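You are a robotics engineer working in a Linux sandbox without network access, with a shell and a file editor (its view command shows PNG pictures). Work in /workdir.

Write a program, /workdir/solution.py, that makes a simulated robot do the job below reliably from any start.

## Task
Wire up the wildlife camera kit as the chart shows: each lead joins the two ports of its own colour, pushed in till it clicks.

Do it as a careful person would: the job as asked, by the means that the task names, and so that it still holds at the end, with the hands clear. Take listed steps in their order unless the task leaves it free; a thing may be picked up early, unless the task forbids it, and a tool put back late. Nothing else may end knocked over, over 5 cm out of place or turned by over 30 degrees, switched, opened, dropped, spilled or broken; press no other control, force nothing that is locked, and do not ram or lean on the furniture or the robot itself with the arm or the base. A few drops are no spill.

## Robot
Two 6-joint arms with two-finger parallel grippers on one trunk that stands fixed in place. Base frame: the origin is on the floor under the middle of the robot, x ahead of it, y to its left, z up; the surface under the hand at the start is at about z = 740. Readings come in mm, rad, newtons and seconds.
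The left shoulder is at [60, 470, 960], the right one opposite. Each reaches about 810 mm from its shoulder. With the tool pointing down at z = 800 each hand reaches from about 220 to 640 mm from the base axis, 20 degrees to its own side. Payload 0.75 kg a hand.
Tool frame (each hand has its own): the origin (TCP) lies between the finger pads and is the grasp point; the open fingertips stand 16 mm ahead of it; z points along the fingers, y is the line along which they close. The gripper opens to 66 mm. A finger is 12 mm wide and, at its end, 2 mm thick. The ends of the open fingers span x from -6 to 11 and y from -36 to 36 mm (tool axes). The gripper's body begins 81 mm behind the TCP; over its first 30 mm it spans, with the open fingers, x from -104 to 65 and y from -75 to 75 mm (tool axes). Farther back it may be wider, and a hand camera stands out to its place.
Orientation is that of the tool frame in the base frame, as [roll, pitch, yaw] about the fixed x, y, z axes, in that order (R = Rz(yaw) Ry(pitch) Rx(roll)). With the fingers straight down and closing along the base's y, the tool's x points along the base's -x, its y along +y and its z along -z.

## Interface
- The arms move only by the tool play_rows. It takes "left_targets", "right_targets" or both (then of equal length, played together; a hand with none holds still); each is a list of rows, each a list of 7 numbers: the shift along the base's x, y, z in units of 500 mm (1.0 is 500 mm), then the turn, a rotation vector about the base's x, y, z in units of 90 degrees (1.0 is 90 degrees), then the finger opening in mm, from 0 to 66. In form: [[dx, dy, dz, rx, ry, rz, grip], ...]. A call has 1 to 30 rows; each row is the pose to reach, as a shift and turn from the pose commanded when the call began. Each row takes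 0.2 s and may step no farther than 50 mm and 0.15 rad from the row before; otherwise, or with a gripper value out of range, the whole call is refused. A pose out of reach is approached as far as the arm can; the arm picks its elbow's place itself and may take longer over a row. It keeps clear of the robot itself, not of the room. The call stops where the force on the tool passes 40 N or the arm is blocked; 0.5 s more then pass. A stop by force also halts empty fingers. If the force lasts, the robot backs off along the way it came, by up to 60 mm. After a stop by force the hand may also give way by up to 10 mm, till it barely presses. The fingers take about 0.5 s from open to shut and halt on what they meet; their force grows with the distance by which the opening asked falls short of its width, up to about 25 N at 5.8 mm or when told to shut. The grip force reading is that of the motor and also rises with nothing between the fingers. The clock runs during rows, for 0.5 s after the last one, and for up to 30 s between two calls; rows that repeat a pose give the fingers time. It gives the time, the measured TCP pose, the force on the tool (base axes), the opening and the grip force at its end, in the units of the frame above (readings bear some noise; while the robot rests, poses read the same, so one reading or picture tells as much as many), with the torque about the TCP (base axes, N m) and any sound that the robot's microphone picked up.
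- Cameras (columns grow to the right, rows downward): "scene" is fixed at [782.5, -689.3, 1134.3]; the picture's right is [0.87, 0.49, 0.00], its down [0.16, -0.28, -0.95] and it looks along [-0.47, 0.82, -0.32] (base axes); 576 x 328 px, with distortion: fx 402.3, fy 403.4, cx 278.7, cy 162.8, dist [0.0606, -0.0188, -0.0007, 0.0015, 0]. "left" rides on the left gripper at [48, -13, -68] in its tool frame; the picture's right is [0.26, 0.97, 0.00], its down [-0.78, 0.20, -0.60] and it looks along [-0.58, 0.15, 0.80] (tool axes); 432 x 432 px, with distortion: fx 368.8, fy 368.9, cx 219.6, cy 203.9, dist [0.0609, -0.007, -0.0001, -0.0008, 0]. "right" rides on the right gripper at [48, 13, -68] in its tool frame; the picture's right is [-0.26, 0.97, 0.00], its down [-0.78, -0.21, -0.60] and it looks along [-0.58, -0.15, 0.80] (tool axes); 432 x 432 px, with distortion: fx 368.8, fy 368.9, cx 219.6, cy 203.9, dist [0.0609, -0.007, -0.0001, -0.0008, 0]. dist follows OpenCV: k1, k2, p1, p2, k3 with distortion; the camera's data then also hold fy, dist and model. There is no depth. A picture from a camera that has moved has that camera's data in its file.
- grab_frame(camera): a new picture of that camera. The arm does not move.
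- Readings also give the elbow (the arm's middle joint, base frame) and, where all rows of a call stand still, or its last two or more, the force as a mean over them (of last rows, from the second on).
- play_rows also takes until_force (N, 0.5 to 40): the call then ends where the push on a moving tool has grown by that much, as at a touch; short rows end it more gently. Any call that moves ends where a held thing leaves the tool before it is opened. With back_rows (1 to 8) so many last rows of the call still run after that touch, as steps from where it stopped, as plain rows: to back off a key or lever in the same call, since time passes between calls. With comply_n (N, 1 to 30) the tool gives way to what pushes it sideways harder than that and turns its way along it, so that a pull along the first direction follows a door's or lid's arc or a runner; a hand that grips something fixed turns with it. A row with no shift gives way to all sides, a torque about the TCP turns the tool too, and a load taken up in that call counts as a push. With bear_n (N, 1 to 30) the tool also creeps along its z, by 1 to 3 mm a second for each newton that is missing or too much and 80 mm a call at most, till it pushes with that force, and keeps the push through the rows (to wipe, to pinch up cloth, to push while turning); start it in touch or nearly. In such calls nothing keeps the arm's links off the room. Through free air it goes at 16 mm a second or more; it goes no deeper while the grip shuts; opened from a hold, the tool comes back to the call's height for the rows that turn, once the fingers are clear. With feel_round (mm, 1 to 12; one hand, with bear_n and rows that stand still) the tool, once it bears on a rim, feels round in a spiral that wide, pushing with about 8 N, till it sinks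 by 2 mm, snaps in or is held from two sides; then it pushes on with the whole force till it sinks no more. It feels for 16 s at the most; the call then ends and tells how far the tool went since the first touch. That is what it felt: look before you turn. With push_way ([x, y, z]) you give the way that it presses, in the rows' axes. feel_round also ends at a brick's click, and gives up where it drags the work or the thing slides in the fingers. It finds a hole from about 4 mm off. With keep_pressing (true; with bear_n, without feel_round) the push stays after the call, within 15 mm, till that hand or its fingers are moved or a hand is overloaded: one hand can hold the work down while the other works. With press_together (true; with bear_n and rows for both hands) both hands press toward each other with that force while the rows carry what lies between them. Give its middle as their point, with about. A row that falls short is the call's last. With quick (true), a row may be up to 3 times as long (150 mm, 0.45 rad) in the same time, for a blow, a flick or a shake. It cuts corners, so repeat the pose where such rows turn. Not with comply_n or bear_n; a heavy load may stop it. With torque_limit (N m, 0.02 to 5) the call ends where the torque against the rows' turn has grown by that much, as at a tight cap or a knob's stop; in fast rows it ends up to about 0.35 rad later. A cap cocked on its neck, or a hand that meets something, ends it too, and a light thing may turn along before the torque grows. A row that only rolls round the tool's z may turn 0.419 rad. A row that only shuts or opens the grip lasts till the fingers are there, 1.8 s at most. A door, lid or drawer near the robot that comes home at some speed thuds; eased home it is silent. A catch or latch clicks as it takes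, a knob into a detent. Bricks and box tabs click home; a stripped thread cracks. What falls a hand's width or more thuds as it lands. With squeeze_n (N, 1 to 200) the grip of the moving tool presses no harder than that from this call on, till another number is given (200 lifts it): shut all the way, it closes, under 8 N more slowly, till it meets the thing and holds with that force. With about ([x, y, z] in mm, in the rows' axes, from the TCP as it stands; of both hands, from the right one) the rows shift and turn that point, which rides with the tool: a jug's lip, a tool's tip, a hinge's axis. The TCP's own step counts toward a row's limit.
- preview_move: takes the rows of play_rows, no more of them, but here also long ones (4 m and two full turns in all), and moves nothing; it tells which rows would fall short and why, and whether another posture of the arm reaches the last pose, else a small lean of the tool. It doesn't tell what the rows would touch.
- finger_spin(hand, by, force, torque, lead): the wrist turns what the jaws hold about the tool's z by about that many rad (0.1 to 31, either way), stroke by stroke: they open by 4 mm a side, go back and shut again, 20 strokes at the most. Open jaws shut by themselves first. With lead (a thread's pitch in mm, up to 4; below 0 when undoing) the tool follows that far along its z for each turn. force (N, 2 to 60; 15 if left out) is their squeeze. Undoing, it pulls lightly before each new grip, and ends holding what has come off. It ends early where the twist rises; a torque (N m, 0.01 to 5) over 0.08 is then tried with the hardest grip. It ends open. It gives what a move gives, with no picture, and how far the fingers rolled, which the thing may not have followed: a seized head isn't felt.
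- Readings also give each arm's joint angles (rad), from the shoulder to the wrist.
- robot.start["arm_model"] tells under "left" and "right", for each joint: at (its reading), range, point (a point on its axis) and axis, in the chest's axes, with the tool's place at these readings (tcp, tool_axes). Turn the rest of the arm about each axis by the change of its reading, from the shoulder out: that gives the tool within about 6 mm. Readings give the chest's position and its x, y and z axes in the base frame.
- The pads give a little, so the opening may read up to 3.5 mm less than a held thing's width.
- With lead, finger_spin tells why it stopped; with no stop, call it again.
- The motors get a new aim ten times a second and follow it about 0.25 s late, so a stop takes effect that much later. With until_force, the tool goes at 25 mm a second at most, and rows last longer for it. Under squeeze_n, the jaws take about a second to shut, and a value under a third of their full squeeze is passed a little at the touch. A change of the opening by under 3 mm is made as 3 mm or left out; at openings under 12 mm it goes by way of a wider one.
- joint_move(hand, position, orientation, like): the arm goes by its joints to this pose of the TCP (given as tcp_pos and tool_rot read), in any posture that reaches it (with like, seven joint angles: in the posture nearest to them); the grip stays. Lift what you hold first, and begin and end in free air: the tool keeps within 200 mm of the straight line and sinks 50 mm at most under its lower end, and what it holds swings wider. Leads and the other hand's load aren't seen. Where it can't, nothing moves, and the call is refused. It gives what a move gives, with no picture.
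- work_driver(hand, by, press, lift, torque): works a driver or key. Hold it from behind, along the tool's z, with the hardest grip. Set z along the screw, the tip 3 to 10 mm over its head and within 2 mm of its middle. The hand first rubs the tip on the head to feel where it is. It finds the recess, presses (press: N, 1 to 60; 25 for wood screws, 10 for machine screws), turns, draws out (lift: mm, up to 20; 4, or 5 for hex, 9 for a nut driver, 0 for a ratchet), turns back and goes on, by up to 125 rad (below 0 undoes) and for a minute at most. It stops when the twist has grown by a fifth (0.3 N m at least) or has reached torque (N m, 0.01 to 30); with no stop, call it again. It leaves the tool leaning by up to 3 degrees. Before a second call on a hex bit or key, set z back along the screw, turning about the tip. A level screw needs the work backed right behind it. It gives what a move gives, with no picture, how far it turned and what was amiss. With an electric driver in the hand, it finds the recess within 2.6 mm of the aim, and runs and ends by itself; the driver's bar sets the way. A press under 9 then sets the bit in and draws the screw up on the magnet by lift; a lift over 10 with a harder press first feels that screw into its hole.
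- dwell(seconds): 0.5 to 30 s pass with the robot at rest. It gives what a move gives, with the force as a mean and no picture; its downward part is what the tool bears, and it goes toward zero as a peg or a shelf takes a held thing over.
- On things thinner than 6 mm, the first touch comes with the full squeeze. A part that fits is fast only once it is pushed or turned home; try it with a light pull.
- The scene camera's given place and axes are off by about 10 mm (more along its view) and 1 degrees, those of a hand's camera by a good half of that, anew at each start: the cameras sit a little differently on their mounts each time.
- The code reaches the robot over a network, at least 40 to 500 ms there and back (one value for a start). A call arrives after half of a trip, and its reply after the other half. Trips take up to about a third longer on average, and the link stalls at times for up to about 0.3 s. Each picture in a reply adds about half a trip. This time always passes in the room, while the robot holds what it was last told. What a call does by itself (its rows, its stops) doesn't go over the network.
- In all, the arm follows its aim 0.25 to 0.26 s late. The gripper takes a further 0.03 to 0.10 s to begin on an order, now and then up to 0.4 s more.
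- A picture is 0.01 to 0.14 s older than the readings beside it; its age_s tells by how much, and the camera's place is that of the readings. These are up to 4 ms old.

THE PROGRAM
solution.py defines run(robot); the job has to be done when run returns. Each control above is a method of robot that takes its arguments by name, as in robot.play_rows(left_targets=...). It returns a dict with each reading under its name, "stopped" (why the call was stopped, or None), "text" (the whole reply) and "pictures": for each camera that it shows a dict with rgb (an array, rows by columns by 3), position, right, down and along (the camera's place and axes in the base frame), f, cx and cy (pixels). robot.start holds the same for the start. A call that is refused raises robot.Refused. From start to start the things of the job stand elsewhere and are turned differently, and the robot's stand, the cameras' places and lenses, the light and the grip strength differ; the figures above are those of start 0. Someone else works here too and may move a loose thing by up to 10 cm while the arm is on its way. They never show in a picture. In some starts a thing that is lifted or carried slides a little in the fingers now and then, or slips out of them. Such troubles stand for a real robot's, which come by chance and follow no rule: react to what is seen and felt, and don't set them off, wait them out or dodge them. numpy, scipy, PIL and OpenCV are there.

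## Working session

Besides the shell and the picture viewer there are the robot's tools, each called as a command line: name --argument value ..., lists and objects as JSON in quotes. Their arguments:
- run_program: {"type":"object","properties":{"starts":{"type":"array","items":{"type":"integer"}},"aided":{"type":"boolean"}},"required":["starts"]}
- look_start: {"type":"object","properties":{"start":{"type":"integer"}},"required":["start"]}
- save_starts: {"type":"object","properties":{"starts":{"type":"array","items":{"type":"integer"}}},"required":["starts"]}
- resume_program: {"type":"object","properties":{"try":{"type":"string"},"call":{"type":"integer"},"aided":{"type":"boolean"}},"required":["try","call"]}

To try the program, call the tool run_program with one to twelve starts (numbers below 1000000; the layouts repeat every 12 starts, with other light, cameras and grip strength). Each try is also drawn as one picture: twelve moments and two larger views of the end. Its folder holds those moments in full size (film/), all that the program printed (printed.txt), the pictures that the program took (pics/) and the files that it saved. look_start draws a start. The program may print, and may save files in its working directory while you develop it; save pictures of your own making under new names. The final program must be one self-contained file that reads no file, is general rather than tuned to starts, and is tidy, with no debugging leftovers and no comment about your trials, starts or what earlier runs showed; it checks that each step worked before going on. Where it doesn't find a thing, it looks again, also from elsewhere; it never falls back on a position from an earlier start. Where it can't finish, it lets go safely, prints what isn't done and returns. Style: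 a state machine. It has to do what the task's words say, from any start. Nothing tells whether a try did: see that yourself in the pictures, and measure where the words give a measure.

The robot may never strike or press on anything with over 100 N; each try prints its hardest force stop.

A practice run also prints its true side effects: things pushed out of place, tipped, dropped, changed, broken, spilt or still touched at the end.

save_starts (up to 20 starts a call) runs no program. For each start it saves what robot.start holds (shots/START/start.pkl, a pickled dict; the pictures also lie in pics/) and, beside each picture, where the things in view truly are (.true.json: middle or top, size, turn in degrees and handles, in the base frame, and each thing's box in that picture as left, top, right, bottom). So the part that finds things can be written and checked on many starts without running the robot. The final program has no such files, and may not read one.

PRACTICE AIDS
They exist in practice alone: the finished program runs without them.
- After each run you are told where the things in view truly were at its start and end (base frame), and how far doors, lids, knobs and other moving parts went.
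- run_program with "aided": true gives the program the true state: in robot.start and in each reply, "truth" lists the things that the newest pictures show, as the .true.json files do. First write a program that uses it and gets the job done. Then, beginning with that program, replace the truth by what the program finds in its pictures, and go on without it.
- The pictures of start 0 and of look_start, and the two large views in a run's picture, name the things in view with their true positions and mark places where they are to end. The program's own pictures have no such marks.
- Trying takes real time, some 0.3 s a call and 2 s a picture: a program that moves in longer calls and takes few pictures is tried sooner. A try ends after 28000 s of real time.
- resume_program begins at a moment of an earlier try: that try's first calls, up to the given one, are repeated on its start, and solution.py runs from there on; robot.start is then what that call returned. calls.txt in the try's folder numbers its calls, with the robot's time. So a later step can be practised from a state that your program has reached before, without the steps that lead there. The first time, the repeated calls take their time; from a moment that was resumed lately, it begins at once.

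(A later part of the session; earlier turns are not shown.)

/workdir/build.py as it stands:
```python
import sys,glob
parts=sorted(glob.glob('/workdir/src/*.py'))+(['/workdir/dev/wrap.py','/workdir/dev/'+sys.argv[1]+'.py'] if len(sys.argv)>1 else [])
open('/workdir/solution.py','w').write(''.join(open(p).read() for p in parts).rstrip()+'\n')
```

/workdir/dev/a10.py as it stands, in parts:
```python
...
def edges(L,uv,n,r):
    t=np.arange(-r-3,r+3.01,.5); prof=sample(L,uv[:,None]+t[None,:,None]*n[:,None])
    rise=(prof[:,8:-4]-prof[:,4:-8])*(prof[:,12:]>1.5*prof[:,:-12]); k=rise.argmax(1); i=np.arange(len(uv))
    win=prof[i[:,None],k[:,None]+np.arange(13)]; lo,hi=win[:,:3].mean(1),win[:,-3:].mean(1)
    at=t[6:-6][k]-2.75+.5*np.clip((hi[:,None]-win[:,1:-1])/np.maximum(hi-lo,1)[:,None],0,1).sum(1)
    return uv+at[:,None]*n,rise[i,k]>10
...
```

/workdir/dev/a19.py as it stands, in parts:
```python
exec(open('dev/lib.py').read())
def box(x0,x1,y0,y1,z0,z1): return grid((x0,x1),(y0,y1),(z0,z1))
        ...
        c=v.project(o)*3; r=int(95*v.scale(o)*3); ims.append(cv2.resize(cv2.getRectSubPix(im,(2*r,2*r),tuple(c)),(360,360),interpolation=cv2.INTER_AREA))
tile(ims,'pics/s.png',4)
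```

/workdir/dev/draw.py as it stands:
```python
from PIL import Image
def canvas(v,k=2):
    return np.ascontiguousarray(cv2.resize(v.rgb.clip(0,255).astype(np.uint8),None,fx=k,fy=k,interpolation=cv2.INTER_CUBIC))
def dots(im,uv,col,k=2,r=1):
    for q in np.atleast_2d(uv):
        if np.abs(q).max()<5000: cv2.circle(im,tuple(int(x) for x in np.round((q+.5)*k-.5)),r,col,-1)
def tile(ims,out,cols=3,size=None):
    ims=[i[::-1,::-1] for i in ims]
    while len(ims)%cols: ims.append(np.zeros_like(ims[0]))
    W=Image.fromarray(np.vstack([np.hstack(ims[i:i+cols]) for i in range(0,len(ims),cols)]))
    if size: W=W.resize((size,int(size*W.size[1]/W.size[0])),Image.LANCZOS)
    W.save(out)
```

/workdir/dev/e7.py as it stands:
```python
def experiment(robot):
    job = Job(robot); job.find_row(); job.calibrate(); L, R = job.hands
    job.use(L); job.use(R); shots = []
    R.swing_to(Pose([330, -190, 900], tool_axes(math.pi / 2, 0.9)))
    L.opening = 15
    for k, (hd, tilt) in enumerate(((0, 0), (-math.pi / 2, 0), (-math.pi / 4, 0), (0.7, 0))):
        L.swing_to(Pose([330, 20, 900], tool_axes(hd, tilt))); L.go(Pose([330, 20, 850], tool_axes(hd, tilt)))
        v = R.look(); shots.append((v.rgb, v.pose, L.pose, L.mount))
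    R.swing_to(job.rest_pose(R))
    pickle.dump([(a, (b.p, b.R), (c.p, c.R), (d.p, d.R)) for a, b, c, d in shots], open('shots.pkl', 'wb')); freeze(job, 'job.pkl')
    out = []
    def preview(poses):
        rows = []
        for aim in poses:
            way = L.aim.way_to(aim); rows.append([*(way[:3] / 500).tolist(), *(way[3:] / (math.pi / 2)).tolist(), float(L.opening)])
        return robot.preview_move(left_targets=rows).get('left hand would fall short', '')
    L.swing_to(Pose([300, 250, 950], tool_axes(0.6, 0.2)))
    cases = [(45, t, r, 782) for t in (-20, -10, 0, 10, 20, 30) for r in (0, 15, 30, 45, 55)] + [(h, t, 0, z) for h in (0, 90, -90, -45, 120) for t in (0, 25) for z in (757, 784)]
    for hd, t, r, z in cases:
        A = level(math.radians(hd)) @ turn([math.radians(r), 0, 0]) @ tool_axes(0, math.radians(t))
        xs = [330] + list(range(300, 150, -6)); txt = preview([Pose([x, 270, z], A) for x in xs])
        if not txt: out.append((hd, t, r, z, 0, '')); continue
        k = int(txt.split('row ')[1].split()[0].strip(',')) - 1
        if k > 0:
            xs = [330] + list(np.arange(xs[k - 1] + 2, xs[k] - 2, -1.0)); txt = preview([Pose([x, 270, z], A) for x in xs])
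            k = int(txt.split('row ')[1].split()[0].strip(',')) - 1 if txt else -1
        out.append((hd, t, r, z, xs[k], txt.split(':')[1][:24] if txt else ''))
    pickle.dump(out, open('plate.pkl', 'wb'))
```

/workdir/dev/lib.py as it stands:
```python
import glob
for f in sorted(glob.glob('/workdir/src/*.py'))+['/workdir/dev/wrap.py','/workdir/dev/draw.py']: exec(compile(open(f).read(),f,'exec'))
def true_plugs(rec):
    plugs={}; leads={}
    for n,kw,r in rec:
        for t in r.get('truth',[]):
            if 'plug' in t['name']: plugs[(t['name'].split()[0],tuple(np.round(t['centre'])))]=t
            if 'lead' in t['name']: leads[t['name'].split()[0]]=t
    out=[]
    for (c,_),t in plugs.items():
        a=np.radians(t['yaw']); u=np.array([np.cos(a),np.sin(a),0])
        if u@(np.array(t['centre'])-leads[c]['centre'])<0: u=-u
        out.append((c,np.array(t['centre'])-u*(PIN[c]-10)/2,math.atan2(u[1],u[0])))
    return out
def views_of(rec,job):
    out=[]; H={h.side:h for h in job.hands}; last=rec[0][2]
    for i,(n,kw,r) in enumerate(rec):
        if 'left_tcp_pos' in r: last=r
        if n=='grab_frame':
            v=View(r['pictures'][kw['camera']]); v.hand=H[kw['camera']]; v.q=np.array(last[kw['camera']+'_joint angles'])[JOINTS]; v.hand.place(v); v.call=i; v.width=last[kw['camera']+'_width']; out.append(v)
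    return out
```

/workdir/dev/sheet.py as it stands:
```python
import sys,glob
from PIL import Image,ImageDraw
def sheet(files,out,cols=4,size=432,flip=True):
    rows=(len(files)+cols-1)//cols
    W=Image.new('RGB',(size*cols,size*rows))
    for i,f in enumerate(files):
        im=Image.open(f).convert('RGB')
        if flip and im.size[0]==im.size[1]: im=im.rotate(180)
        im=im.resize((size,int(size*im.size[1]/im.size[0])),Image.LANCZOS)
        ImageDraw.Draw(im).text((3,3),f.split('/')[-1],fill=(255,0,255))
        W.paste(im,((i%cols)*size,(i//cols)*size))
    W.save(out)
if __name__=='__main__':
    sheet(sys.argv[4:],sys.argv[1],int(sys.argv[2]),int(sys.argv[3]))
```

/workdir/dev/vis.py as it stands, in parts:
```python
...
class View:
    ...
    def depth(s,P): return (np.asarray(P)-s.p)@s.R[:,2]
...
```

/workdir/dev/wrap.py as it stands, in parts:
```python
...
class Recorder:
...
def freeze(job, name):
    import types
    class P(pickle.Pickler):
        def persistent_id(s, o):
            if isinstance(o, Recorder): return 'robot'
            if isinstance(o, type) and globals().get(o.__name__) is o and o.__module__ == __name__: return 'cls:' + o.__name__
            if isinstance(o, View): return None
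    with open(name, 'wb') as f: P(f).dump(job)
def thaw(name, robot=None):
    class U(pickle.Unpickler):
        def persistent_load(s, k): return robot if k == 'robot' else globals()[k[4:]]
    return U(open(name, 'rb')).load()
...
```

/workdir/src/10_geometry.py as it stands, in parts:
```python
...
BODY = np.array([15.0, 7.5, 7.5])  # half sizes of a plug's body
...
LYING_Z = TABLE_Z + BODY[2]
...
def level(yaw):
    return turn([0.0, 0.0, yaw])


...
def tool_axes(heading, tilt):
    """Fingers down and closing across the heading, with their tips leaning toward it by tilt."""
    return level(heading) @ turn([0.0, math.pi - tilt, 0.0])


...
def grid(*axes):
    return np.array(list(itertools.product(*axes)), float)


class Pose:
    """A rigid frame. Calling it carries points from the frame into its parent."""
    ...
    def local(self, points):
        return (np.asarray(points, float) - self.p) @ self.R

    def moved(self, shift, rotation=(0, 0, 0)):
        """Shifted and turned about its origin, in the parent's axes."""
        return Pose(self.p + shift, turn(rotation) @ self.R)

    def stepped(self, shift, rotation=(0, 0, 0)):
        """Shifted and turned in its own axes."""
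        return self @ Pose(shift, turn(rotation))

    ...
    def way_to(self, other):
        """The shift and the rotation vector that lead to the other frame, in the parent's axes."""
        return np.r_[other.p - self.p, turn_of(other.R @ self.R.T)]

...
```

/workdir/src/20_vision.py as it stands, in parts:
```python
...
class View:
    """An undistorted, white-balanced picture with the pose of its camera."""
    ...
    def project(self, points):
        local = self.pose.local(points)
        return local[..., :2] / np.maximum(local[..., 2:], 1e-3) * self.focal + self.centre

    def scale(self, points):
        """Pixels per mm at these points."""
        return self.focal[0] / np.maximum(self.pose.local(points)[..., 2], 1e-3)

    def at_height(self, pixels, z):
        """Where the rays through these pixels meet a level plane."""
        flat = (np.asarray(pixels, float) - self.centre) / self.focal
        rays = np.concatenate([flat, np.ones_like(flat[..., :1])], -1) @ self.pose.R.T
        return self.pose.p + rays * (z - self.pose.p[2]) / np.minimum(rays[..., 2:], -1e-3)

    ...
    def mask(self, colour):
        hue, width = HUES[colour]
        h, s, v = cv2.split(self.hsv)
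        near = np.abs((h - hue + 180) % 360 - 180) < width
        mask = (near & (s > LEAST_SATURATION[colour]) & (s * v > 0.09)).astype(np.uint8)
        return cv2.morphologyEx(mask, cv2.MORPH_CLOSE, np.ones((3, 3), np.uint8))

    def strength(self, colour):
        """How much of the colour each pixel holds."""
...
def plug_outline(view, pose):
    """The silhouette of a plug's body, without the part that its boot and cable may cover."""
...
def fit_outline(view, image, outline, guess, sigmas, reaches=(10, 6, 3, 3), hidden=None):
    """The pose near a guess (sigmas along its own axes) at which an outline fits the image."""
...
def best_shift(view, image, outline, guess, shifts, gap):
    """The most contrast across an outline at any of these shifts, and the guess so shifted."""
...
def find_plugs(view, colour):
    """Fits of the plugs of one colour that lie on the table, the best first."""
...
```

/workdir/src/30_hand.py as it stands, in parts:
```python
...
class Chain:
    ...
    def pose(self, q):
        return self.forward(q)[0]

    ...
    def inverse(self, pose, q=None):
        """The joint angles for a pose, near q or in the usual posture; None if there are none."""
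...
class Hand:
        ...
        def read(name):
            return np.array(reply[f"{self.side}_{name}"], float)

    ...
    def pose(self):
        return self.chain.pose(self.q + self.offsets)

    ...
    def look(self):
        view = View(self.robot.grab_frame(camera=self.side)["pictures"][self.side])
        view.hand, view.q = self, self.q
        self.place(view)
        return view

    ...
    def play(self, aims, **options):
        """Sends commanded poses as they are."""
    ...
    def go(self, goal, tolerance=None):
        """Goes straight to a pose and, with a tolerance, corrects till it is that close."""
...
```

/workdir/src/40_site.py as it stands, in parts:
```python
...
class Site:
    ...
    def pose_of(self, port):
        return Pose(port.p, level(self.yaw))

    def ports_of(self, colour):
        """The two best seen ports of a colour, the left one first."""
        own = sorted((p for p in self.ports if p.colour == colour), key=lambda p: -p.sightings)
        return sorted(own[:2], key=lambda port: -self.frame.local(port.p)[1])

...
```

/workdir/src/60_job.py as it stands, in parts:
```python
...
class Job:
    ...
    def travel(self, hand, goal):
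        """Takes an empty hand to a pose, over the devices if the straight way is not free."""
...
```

```bash
cd /workdir
cat > dev/a20.py <<'E'
exec(open('dev/lib.py').read())
d='runs/011_start5/'
out=pickle.load(open(d+'plate.pkl','rb'))
for i in range(0,30,5): print('tilt',out[i][1],[(o[3-1],int(o[4]),o[5][:22] if 'body' not in o[5] and 'meet' not in o[5] else '') for o in out[i:i+5]])
print([(o[0],o[1],o[3],int(o[4])) for o in out[30:]],set(o[5] for o in out))
rec=pickle.load(open(d+'rec.pkl','rb')); v=View(rec[0][2]['pictures']['right']); ims=[]
for rgb,cam,tool,mount in pickle.load(open(d+'shots.pkl','rb')):
    v.rgb=255*(rgb.clip(0,255)/255)**.55; v.pose=Pose(*cam); tool=Pose(*tool)
    # rectify onto the tool plane that faces the camera
    e=tool.local(v.pose.p); ax=0 if abs(e[1])>abs(e[0]) else 1
    a,z=np.meshgrid(np.arange(-130,130,.4),np.arange(-170,30,.4)); P=np.zeros(a.shape+(3,)); P[...,ax]=a; P[...,2]=z
    uv=v.project(tool(P)).astype(np.float32); im=cv2.remap(v.rgb,uv,None,cv2.INTER_CUBIC).clip(0,255).astype(np.uint8)
    for g in range(-120,130,20): cv2.line(im,(int((g+130)/.4),0),(int((g+130)/.4),500),(255,0,255) if g==0 else (0,160,160),1); cv2.putText(im,str(g),(int((g+130)/.4)+1,490),0,.35,(255,255,0))
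    for g in range(-160,30,20): cv2.line(im,(0,int((g+170)/.4)),(650,int((g+170)/.4)),(255,0,255) if g==0 else (0,160,160),1); cv2.putText(im,str(g),(0,int((g+170)/.4)-1),0,.35,(255,255,0))
    print('eye',e,'axis',ax,'cam',mount[0]); ims.append(im[::-1,::-1])
tile(ims[:2],'pics/s.png',2)
E
python3 dev/a20.py
```

```text
tilt -20 [(0, 205, ''), (15, 194, ''), (30, 195, ''), (45, 196, ''), (55, 196, '')]
tilt -10 [(0, 211, ''), (15, 199, ''), (30, 194, ''), (45, 195, ''), (55, 196, '')]
tilt 0 [(0, 217, ''), (15, 207, ''), (30, 196, ''), (45, 195, ''), (55, 195, '')]
tilt 10 [(0, 223, ''), (15, 214, ''), (30, 205, ''), (45, 195, ''), (55, 193, '')]
tilt 20 [(0, 228, ''), (15, 220, ''), (30, 212, ''), (45, 204, ''), (55, 201, '')]
tilt 30 [(0, 242, ''), (15, 228, ''), (30, 223, ''), (45, 218, ''), (55, 217, '')]
[(0, 0, 757, 235), (0, 0, 784, 202), (0, 25, 757, 267), (0, 25, 784, 268), (90, 0, 757, 250), (90, 0, 784, 208), (90, 25, 757, 250), (90, 25, 784, 209), (-90, 0, 757, 250), (-90, 0, 784, 208), (-90, 25, 757, 250), (-90, 25, 784, 209), (-45, 0, 757, 238), (-45, 0, 784, 217), (-45, 25, 757, 330), (-45, 25, 784, 330), (120, 0, 757, 247), (120, 0, 784, 216), (120, 25, 757, 231), (120, 25, 784, 204)] {' the arm would meet the ', " the arm can't take that"}
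eye [  12.1 -302.7  -52.1] axis 0 cam [ 46.9 -15.2 -73. ]
eye [-303.   -12.7  -53. ] axis 1 cam [ 46.9 -15.2 -73. ]
eye [-204.3 -223.4  -52.9] axis 0 cam [ 46.9 -15.2 -73. ]
eye [ 205.9 -222.3  -52.9] axis 0 cam [ 46.9 -15.2 -73. ]
```

View /workdir/pics/s.png

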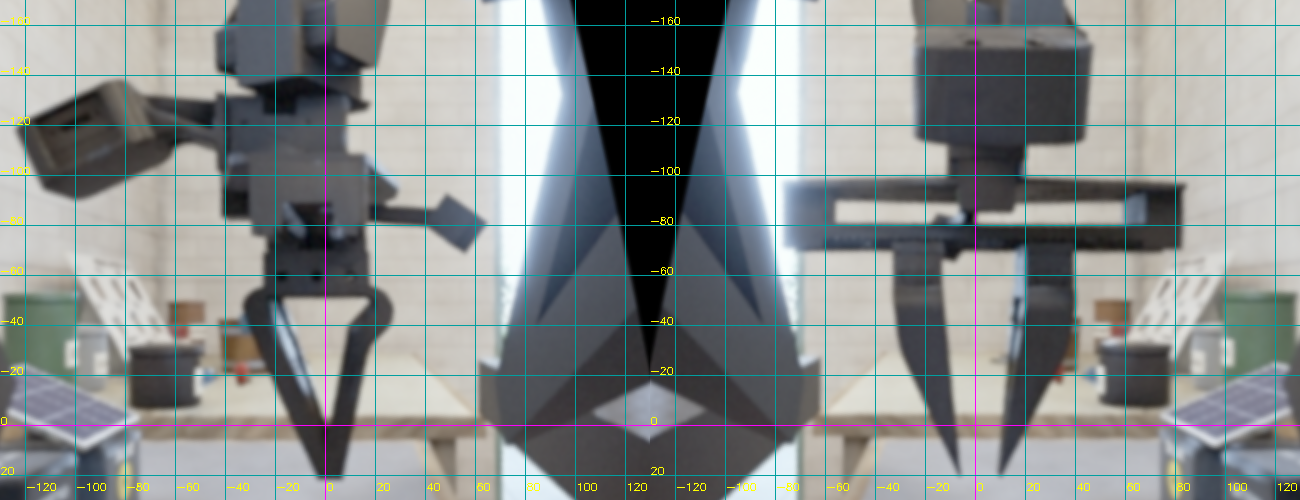

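```bash
cd /workdir
cat > dev/e8.py <<'E'
def grip_pose(tilt, along):
    R = tool_axes(0, tilt)
    return Pose([along, 0, 1.5 - BODY[2] - (R @ [8.6, 0, 16])[2]], R)
def resume(robot, path):
    job = thaw('/workdir/runs/' + path, robot); return job
def near_plug(view, colour, guess):
    fits = [f for f in find_plugs(view, colour) if np.linalg.norm(f.pose.p - guess.p) < 40]
    f = fits[0]; print('  plug', f.pose.p, '%.1f' % math.degrees(f.pose.heading), 'share %.2f rms %.2f' % (f.share, f.rms), f.spread[:3]); return Pose(f.pose.p, level(f.pose.heading))
def grasp(job, hand, colour, plug, G):
    hand.opening = 40
    job.travel(hand, (plug @ G).moved([0, 0, 60])); plug = near_plug(hand.look(), colour, plug)
    hand.opening = 30
    hand.go((plug @ G).moved([0, 0, 20]), 1); plug = near_plug(hand.look(), colour, plug)
    hand.go((plug @ G).moved([0, 0, 5]), 1); plug = near_plug(hand.look(), colour, plug)
    hand.go(plug @ G); held = hand.pose.inverse() @ plug; print('down', hand.pose.way_to(plug @ G)[:3], hand.force); hand.look()
    hand.opening = 0; hand.play([hand.aim] * 3); print('width', hand.width, hand.robot.last[hand.side + '_gripper_force']); hand.look()
    hand.go(hand.pose.moved([0, 0, 35])); print('lifted', hand.width, hand.force); hand.look()
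    return held
def experiment(robot):
    job = resume(robot, '009_start5/job.pkl'); L, R = job.hands; site = job.site
    held = grasp(job, L, 'red', Pose([377, 105, LYING_Z], level(1.59)), grip_pose(0.35, -3))
    port = site.ports_of('red')[0]; P = site.pose_of(port)
    at = lambda d, y=0, z=0: P.stepped([d - 45, y, z]) @ held.inverse()
    L.go(at(-25), 1); L.look()
    for y, z in ((-15, 0), (15, 0), (0, -10), (0, 0)):
        L.go(at(-6, y, z), .6); L.look(); print(L.pose.way_to(at(-6, y, z))[:3], L.force)
    job.held = held; freeze(job, 'job.pkl')
E
python3 build.py e8; tail -3 runs/009_start5/calls.txt | cut -c1-200
```

```text
50 72.8 s grab_frame
51 75.1 s play_rows
52 75.2 s grab_frame
```

resume_program --try "009_start5" --call 52 --aided true

```text
start 5: the program ran to its end; ended at 81 s after 3 calls; force stops 0; side effects: none; picture: runs/012_start5/film.png
truly, at the start (base frame, mm): blue lead middle [260.0, -36.0, 744.0]; blue plug middle [260.0, 121.0, 747.0], turned -93.0 degrees; blue plug middle [260.0, -193.0, 747.0], turned -90.0 degrees; yellow lead middle [305.0, 30.0, 743.0]; yellow plug middle [269.0, 242.0, 747.0], turned -87.0 degrees; yellow plug middle [340.0, -182.0, 747.0], turned -80.0 degrees; red lead middle [377.0, -50.0, 744.0]; red plug middle [377.0, 115.0, 747.0], turned -89.0 degrees; red plug middle [377.0, -215.0, 747.0], turned -94.0 degrees; green lead middle [429.0, -28.0, 743.0]; green plug middle [415.0, 178.0, 747.0], turned -93.0 degrees; green plug middle [443.0, -235.0, 747.0], turned -90.0 degrees
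truly, at the end (base frame, mm): blue lead middle [260.0, -36.0, 744.0]; blue plug middle [260.0, 121.0, 747.0], turned -93.0 degrees; blue plug middle [260.0, -193.0, 747.0], turned -90.0 degrees; yellow lead middle [305.0, 30.0, 743.0]; yellow plug middle [269.0, 242.0, 747.0], turned -87.0 degrees; yellow plug middle [340.0, -182.0, 747.0], turned -80.0 degrees; red lead middle [377.0, -50.0, 744.0]; red plug middle [377.0, 115.0, 747.0], turned -89.0 degrees; red plug middle [377.0, -215.0, 747.0], turned -94.0 degrees; green lead middle [429.0, -28.0, 743.0]; green plug middle [415.0, 178.0, 747.0], turned -93.0 degrees; green plug middle [443.0, -235.0, 747.0], turned -90.0 degrees; wiring chart middle [768.0, -64.0, 873.0], turned -103.0 degrees
Traceback (most recent call last):
  File "solution.py", line 890, in run
    try: experiment(robot)
         ~~~~~~~~~~^^^^^^^
  File "solution.py", line 913, in experiment
    held = grasp(job, L, 'red', Pose([377, 105, LYING_Z], level(1.59)), grip_pose(0.35, -3))
  File "solution.py", line 903, in grasp
    job.travel(hand, (plug @ G).moved([0, 0, 60])); plug = near_plug(hand.look(), colour, plug)
                                                           ~~~~~~~~~^^^^^^^^^^^^^^^^^^^^^^^^^^^
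  File "solution.py", line 900, in near_plug
    f = fits[0]; print('  plug', f.pose.p, '%.1f' % math.degrees(f.pose.heading), 'share %.2f rms %.2f' % (f.share, f.rms), f.spread[:3]); return Pose(f.pose.p, level(f.pose.heading))
        ~~~~^^^
IndexError: list index out of range
calls 3 real 4 s cpu 1
```

```bash
cd /workdir; ls runs/012_start5 runs/012_start5/pics; python3 dev/sheet.py pics/s.png 1 500 runs/012_start5/pics/*left.png
```

```text
runs/012_start5:
calls.txt
film
film.png
pics
printed.txt
rec.pkl
solution.py

runs/012_start5/pics:
065_left.json
065_left.png
069_left.json
069_left.png
```

View /workdir/pics/s.png

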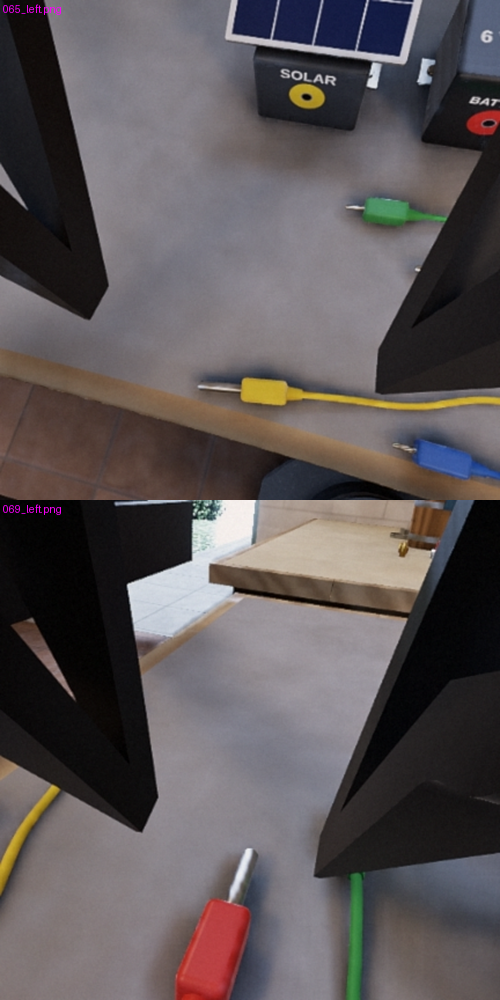

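```bash
cd /workdir; python3 - <<'E'
s=open('dev/e8.py').read()
s=s.replace("(plug @ G).moved([0, 0, 60])","plug.stepped([-45, 0, 55]) @ G").replace("(plug @ G).moved([0, 0, 20])","plug.stepped([-15, 0, 22]) @ G").replace("(plug @ G).moved([0, 0, 5])","plug.stepped([-2, 0, 7]) @ G")
open('dev/e8.py','w').write(s)
E
python3 build.py e8
```

```text
(no output)
```

resume_program --try "009_start5" --call 52 --aided true

```text
start 5: the program ran to its end; ended at 81 s after 3 calls; force stops 0; side effects: none; picture: runs/013_start5/film.png
truly, at the start (base frame, mm): blue lead middle [260.0, -36.0, 744.0]; blue plug middle [260.0, 121.0, 747.0], turned -93.0 degrees; blue plug middle [260.0, -193.0, 747.0], turned -90.0 degrees; yellow lead middle [305.0, 30.0, 743.0]; yellow plug middle [269.0, 242.0, 747.0], turned -87.0 degrees; yellow plug middle [340.0, -182.0, 747.0], turned -80.0 degrees; red lead middle [377.0, -50.0, 744.0]; red plug middle [377.0, 115.0, 747.0], turned -89.0 degrees; red plug middle [377.0, -215.0, 747.0], turned -94.0 degrees; green lead middle [429.0, -28.0, 743.0]; green plug middle [415.0, 178.0, 747.0], turned -93.0 degrees; green plug middle [443.0, -235.0, 747.0], turned -90.0 degrees
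truly, at the end (base frame, mm): blue lead middle [260.0, -36.0, 744.0]; blue plug middle [260.0, 121.0, 747.0], turned -93.0 degrees; blue plug middle [260.0, -193.0, 747.0], turned -90.0 degrees; yellow lead middle [305.0, 30.0, 743.0]; yellow plug middle [269.0, 242.0, 747.0], turned -87.0 degrees; yellow plug middle [340.0, -182.0, 747.0], turned -80.0 degrees; red lead middle [377.0, -50.0, 744.0]; red plug middle [377.0, 115.0, 747.0], turned -89.0 degrees; red plug middle [377.0, -215.0, 747.0], turned -94.0 degrees; green lead middle [429.0, -28.0, 743.0]; green plug middle [415.0, 178.0, 747.0], turned -93.0 degrees; green plug middle [443.0, -235.0, 747.0], turned -90.0 degrees; wiring chart middle [768.0, -64.0, 873.0], turned -103.0 degrees
Traceback (most recent call last):
  File "solution.py", line 890, in run
    try: experiment(robot)
         ~~~~~~~~~~^^^^^^^
  File "solution.py", line 913, in experiment
    held = grasp(job, L, 'red', Pose([377, 105, LYING_Z], level(1.59)), grip_pose(0.35, -3))
  File "solution.py", line 903, in grasp
    job.travel(hand, plug.stepped([-45, 0, 55]) @ G); plug = near_plug(hand.look(), colour, plug)
                                                             ~~~~~~~~~^^^^^^^^^^^^^^^^^^^^^^^^^^^
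  File "solution.py", line 900, in near_plug
    f = fits[0]; print('  plug', f.pose.p, '%.1f' % math.degrees(f.pose.heading), 'share %.2f rms %.2f' % (f.share, f.rms), f.spread[:3]); return Pose(f.pose.p, level(f.pose.heading))
        ~~~~^^^
IndexError: list index out of range
calls 3 real 4 s cpu 1
```

```bash
cd /workdir; python3 dev/sheet.py pics/s.png 4 400 $(ls runs/013_start5/pics/*left.png | tail -n +2)
```

```text
(no output)
```

View /workdir/pics/s.png

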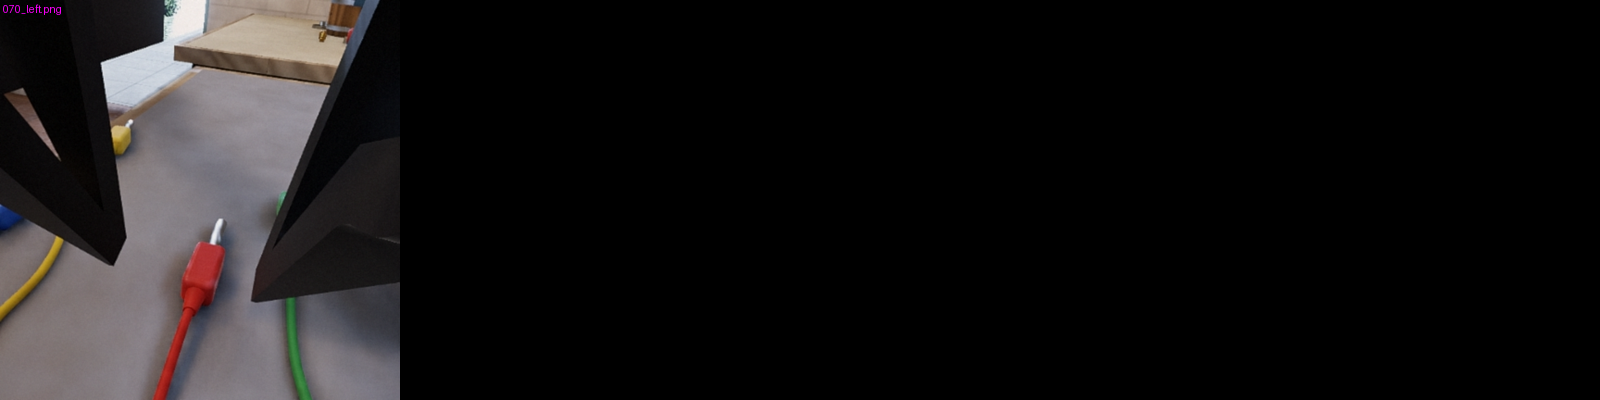

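```bash
cd /workdir; cat > dev/a21.py <<'E'
exec(open('dev/lib.py').read())
job=thaw('runs/009_start5/job.pkl'); rec=pickle.load(open('runs/013_start5/rec.pkl','rb')); v=views_of(rec,job)[-1]
g=Pose([376,105,LYING_Z],level(1.59)); im=canvas(v,3); m=v.mask('red'); depth=cv2.distanceTransform(m,cv2.DIST_L2,5); print(depth.max()/v.scale(g.p),v.scale(g.p))
X,n=plug_outline(v,g); dots(im,v.project(g(X)),(255,0,255),3,2)
f=fit_outline(v,v.strength('red'),plug_outline,g,[8,8,3,.05,.06,.15]); print(f.pose.p,f.share,f.rms,f.spread); dots(im,f.edges.pixels,(255,255,255),3,2)
c=tuple(v.project(g.p)*3); M=cv2.resize(m*255,None,fx=3,fy=3); S=cv2.resize(v.strength('red').astype(np.uint8),None,fx=3,fy=3)
tile([cv2.getRectSubPix(i,(400,400),c) for i in(im,np.dstack([M]*3),np.dstack([S]*3))],'pics/s.png',3)
E
python3 dev/a21.py
```

```text
7.953584153656665 2.2631306405080895
[373.6 111.1 742.6] 1.0 0.2337648567853638 [1.3 0.2 1.2 0.  0.  0. ]
```

View /workdir/pics/s.png

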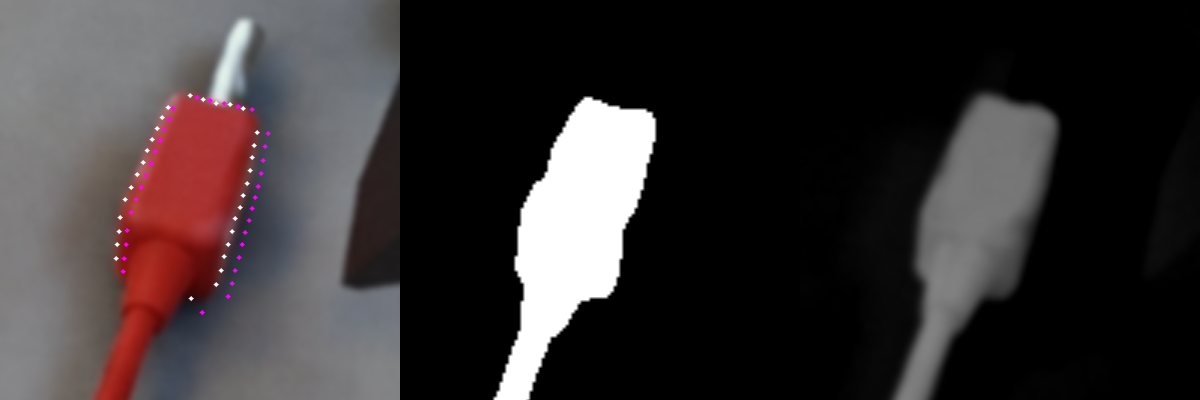

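```bash
cd /workdir; cat >> dev/a21.py <<'E'
view=v; mask=m
rows, columns = np.nonzero((depth >= cv2.dilate(depth, np.ones((7, 7)))) & (depth > 3))
spots = view.at_height(np.column_stack([columns, rows]), LYING_Z); radii = depth[rows, columns] / view.scale(spots); k=np.argmax(radii); spot=spots[k]; print(spot,radii[k])
mask=m.astype(np.float32); shifts = grid(np.arange(-10, 11, 2.5), (-2, 0, 2), [0])
print([(y,round(best_shift(view, mask, plug_outline, Pose(spot, level(np.radians(y))), shifts, 1.8 * view.scale(spot))[0],2)) for y in range(0,360,12)])
E
python3 dev/a21.py | sed 's/np.float64//g'
```

```text
7.953584153656665 2.2631306405080895
[373.6 111.1 742.6] 1.0 0.2337648567853638 [1.3 0.2 1.2 0.  0.  0. ]
[374.3  95.2 747.5] 7.5797311666820075
[(0, np.float32(0.26)), (12, np.float32(0.28)), (24, np.float32(0.26)), (36, np.float32(0.22)), (48, np.float32(0.27)), (60, np.float32(0.35)), (72, np.float32(0.49)), (84, np.float32(0.71)), (96, np.float32(0.79)), (108, np.float32(0.56)), (120, np.float32(0.34)), (132, np.float32(0.23)), (144, np.float32(0.22)), (156, np.float32(0.28)), (168, np.float32(0.31)), (180, np.float32(0.26)), (192, np.float32(0.28)), (204, np.float32(0.29)), (216, np.float32(0.3)), (228, np.float32(0.31)), (240, np.float32(0.37)), (252, np.float32(0.47)), (264, np.float32(0.62)), (276, np.float32(0.69)), (288, np.float32(0.51)), (300, np.float32(0.37)), (312, np.float32(0.29)), (324, np.float32(0.31)), (336, np.float32(0.29)), (348, np.float32(0.22))]
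```

```bash
cd /workdir && wc -l src/* dev/* && ls runs
```

```text
    110 src/10_geometry.py
    243 src/20_vision.py
    187 src/30_hand.py
    153 src/40_site.py
     49 src/50_room.py
    108 src/60_job.py
     24 dev/a1.py
     52 dev/a10.py
     11 dev/a11.py
     28 dev/a12.py
      9 dev/a13.py
     10 dev/a14.py
     13 dev/a15.py
     17 dev/a16.py
     17 dev/a17.py
     11 dev/a18.py
     29 dev/a19.py
     20 dev/a2.py
     16 dev/a20.py
     12 dev/a21.py
     18 dev/a3.py
     23 dev/a4.py
     20 dev/a5.py
     38 dev/a6.py
     55 dev/a7.py
     27 dev/a8.py
     13 dev/a9.py
   4156 dev/ba_006_start0.pkl
   3675 dev/ba_006_start18.pkl
   4183 dev/ba_006_start3.pkl
     55 dev/base.py
     17 dev/cam.py
      1 dev/devices.py
     12 dev/draw.py
      3 dev/e5.py
     14 dev/e6.py
     28 dev/e7.py
     27 dev/e8.py
     30 dev/exp1.py
     37 dev/exp2.py
     29 dev/exp3.py
     34 dev/exp4.py
     27 dev/kin.py
     21 dev/lib.py
     33 dev/mov.py
   4082 dev/obs_006_start0.pkl
   3597 dev/obs_006_start18.pkl
   4098 dev/obs_006_start3.pkl
     14 dev/sheet.py
    173 dev/vis.py
     42 dev/wrap.py
  25701 total
002_start1
003_start5
004_start5
006_start0
006_start18
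006_start3
007_start5
008_start0
009_start1
009_start10
009_start11
009_start2
009_start3
009_start4
009_start5
009_start6
009_start7
009_start8
009_start9
010_start0
011_start5
012_start5
013_start5
```

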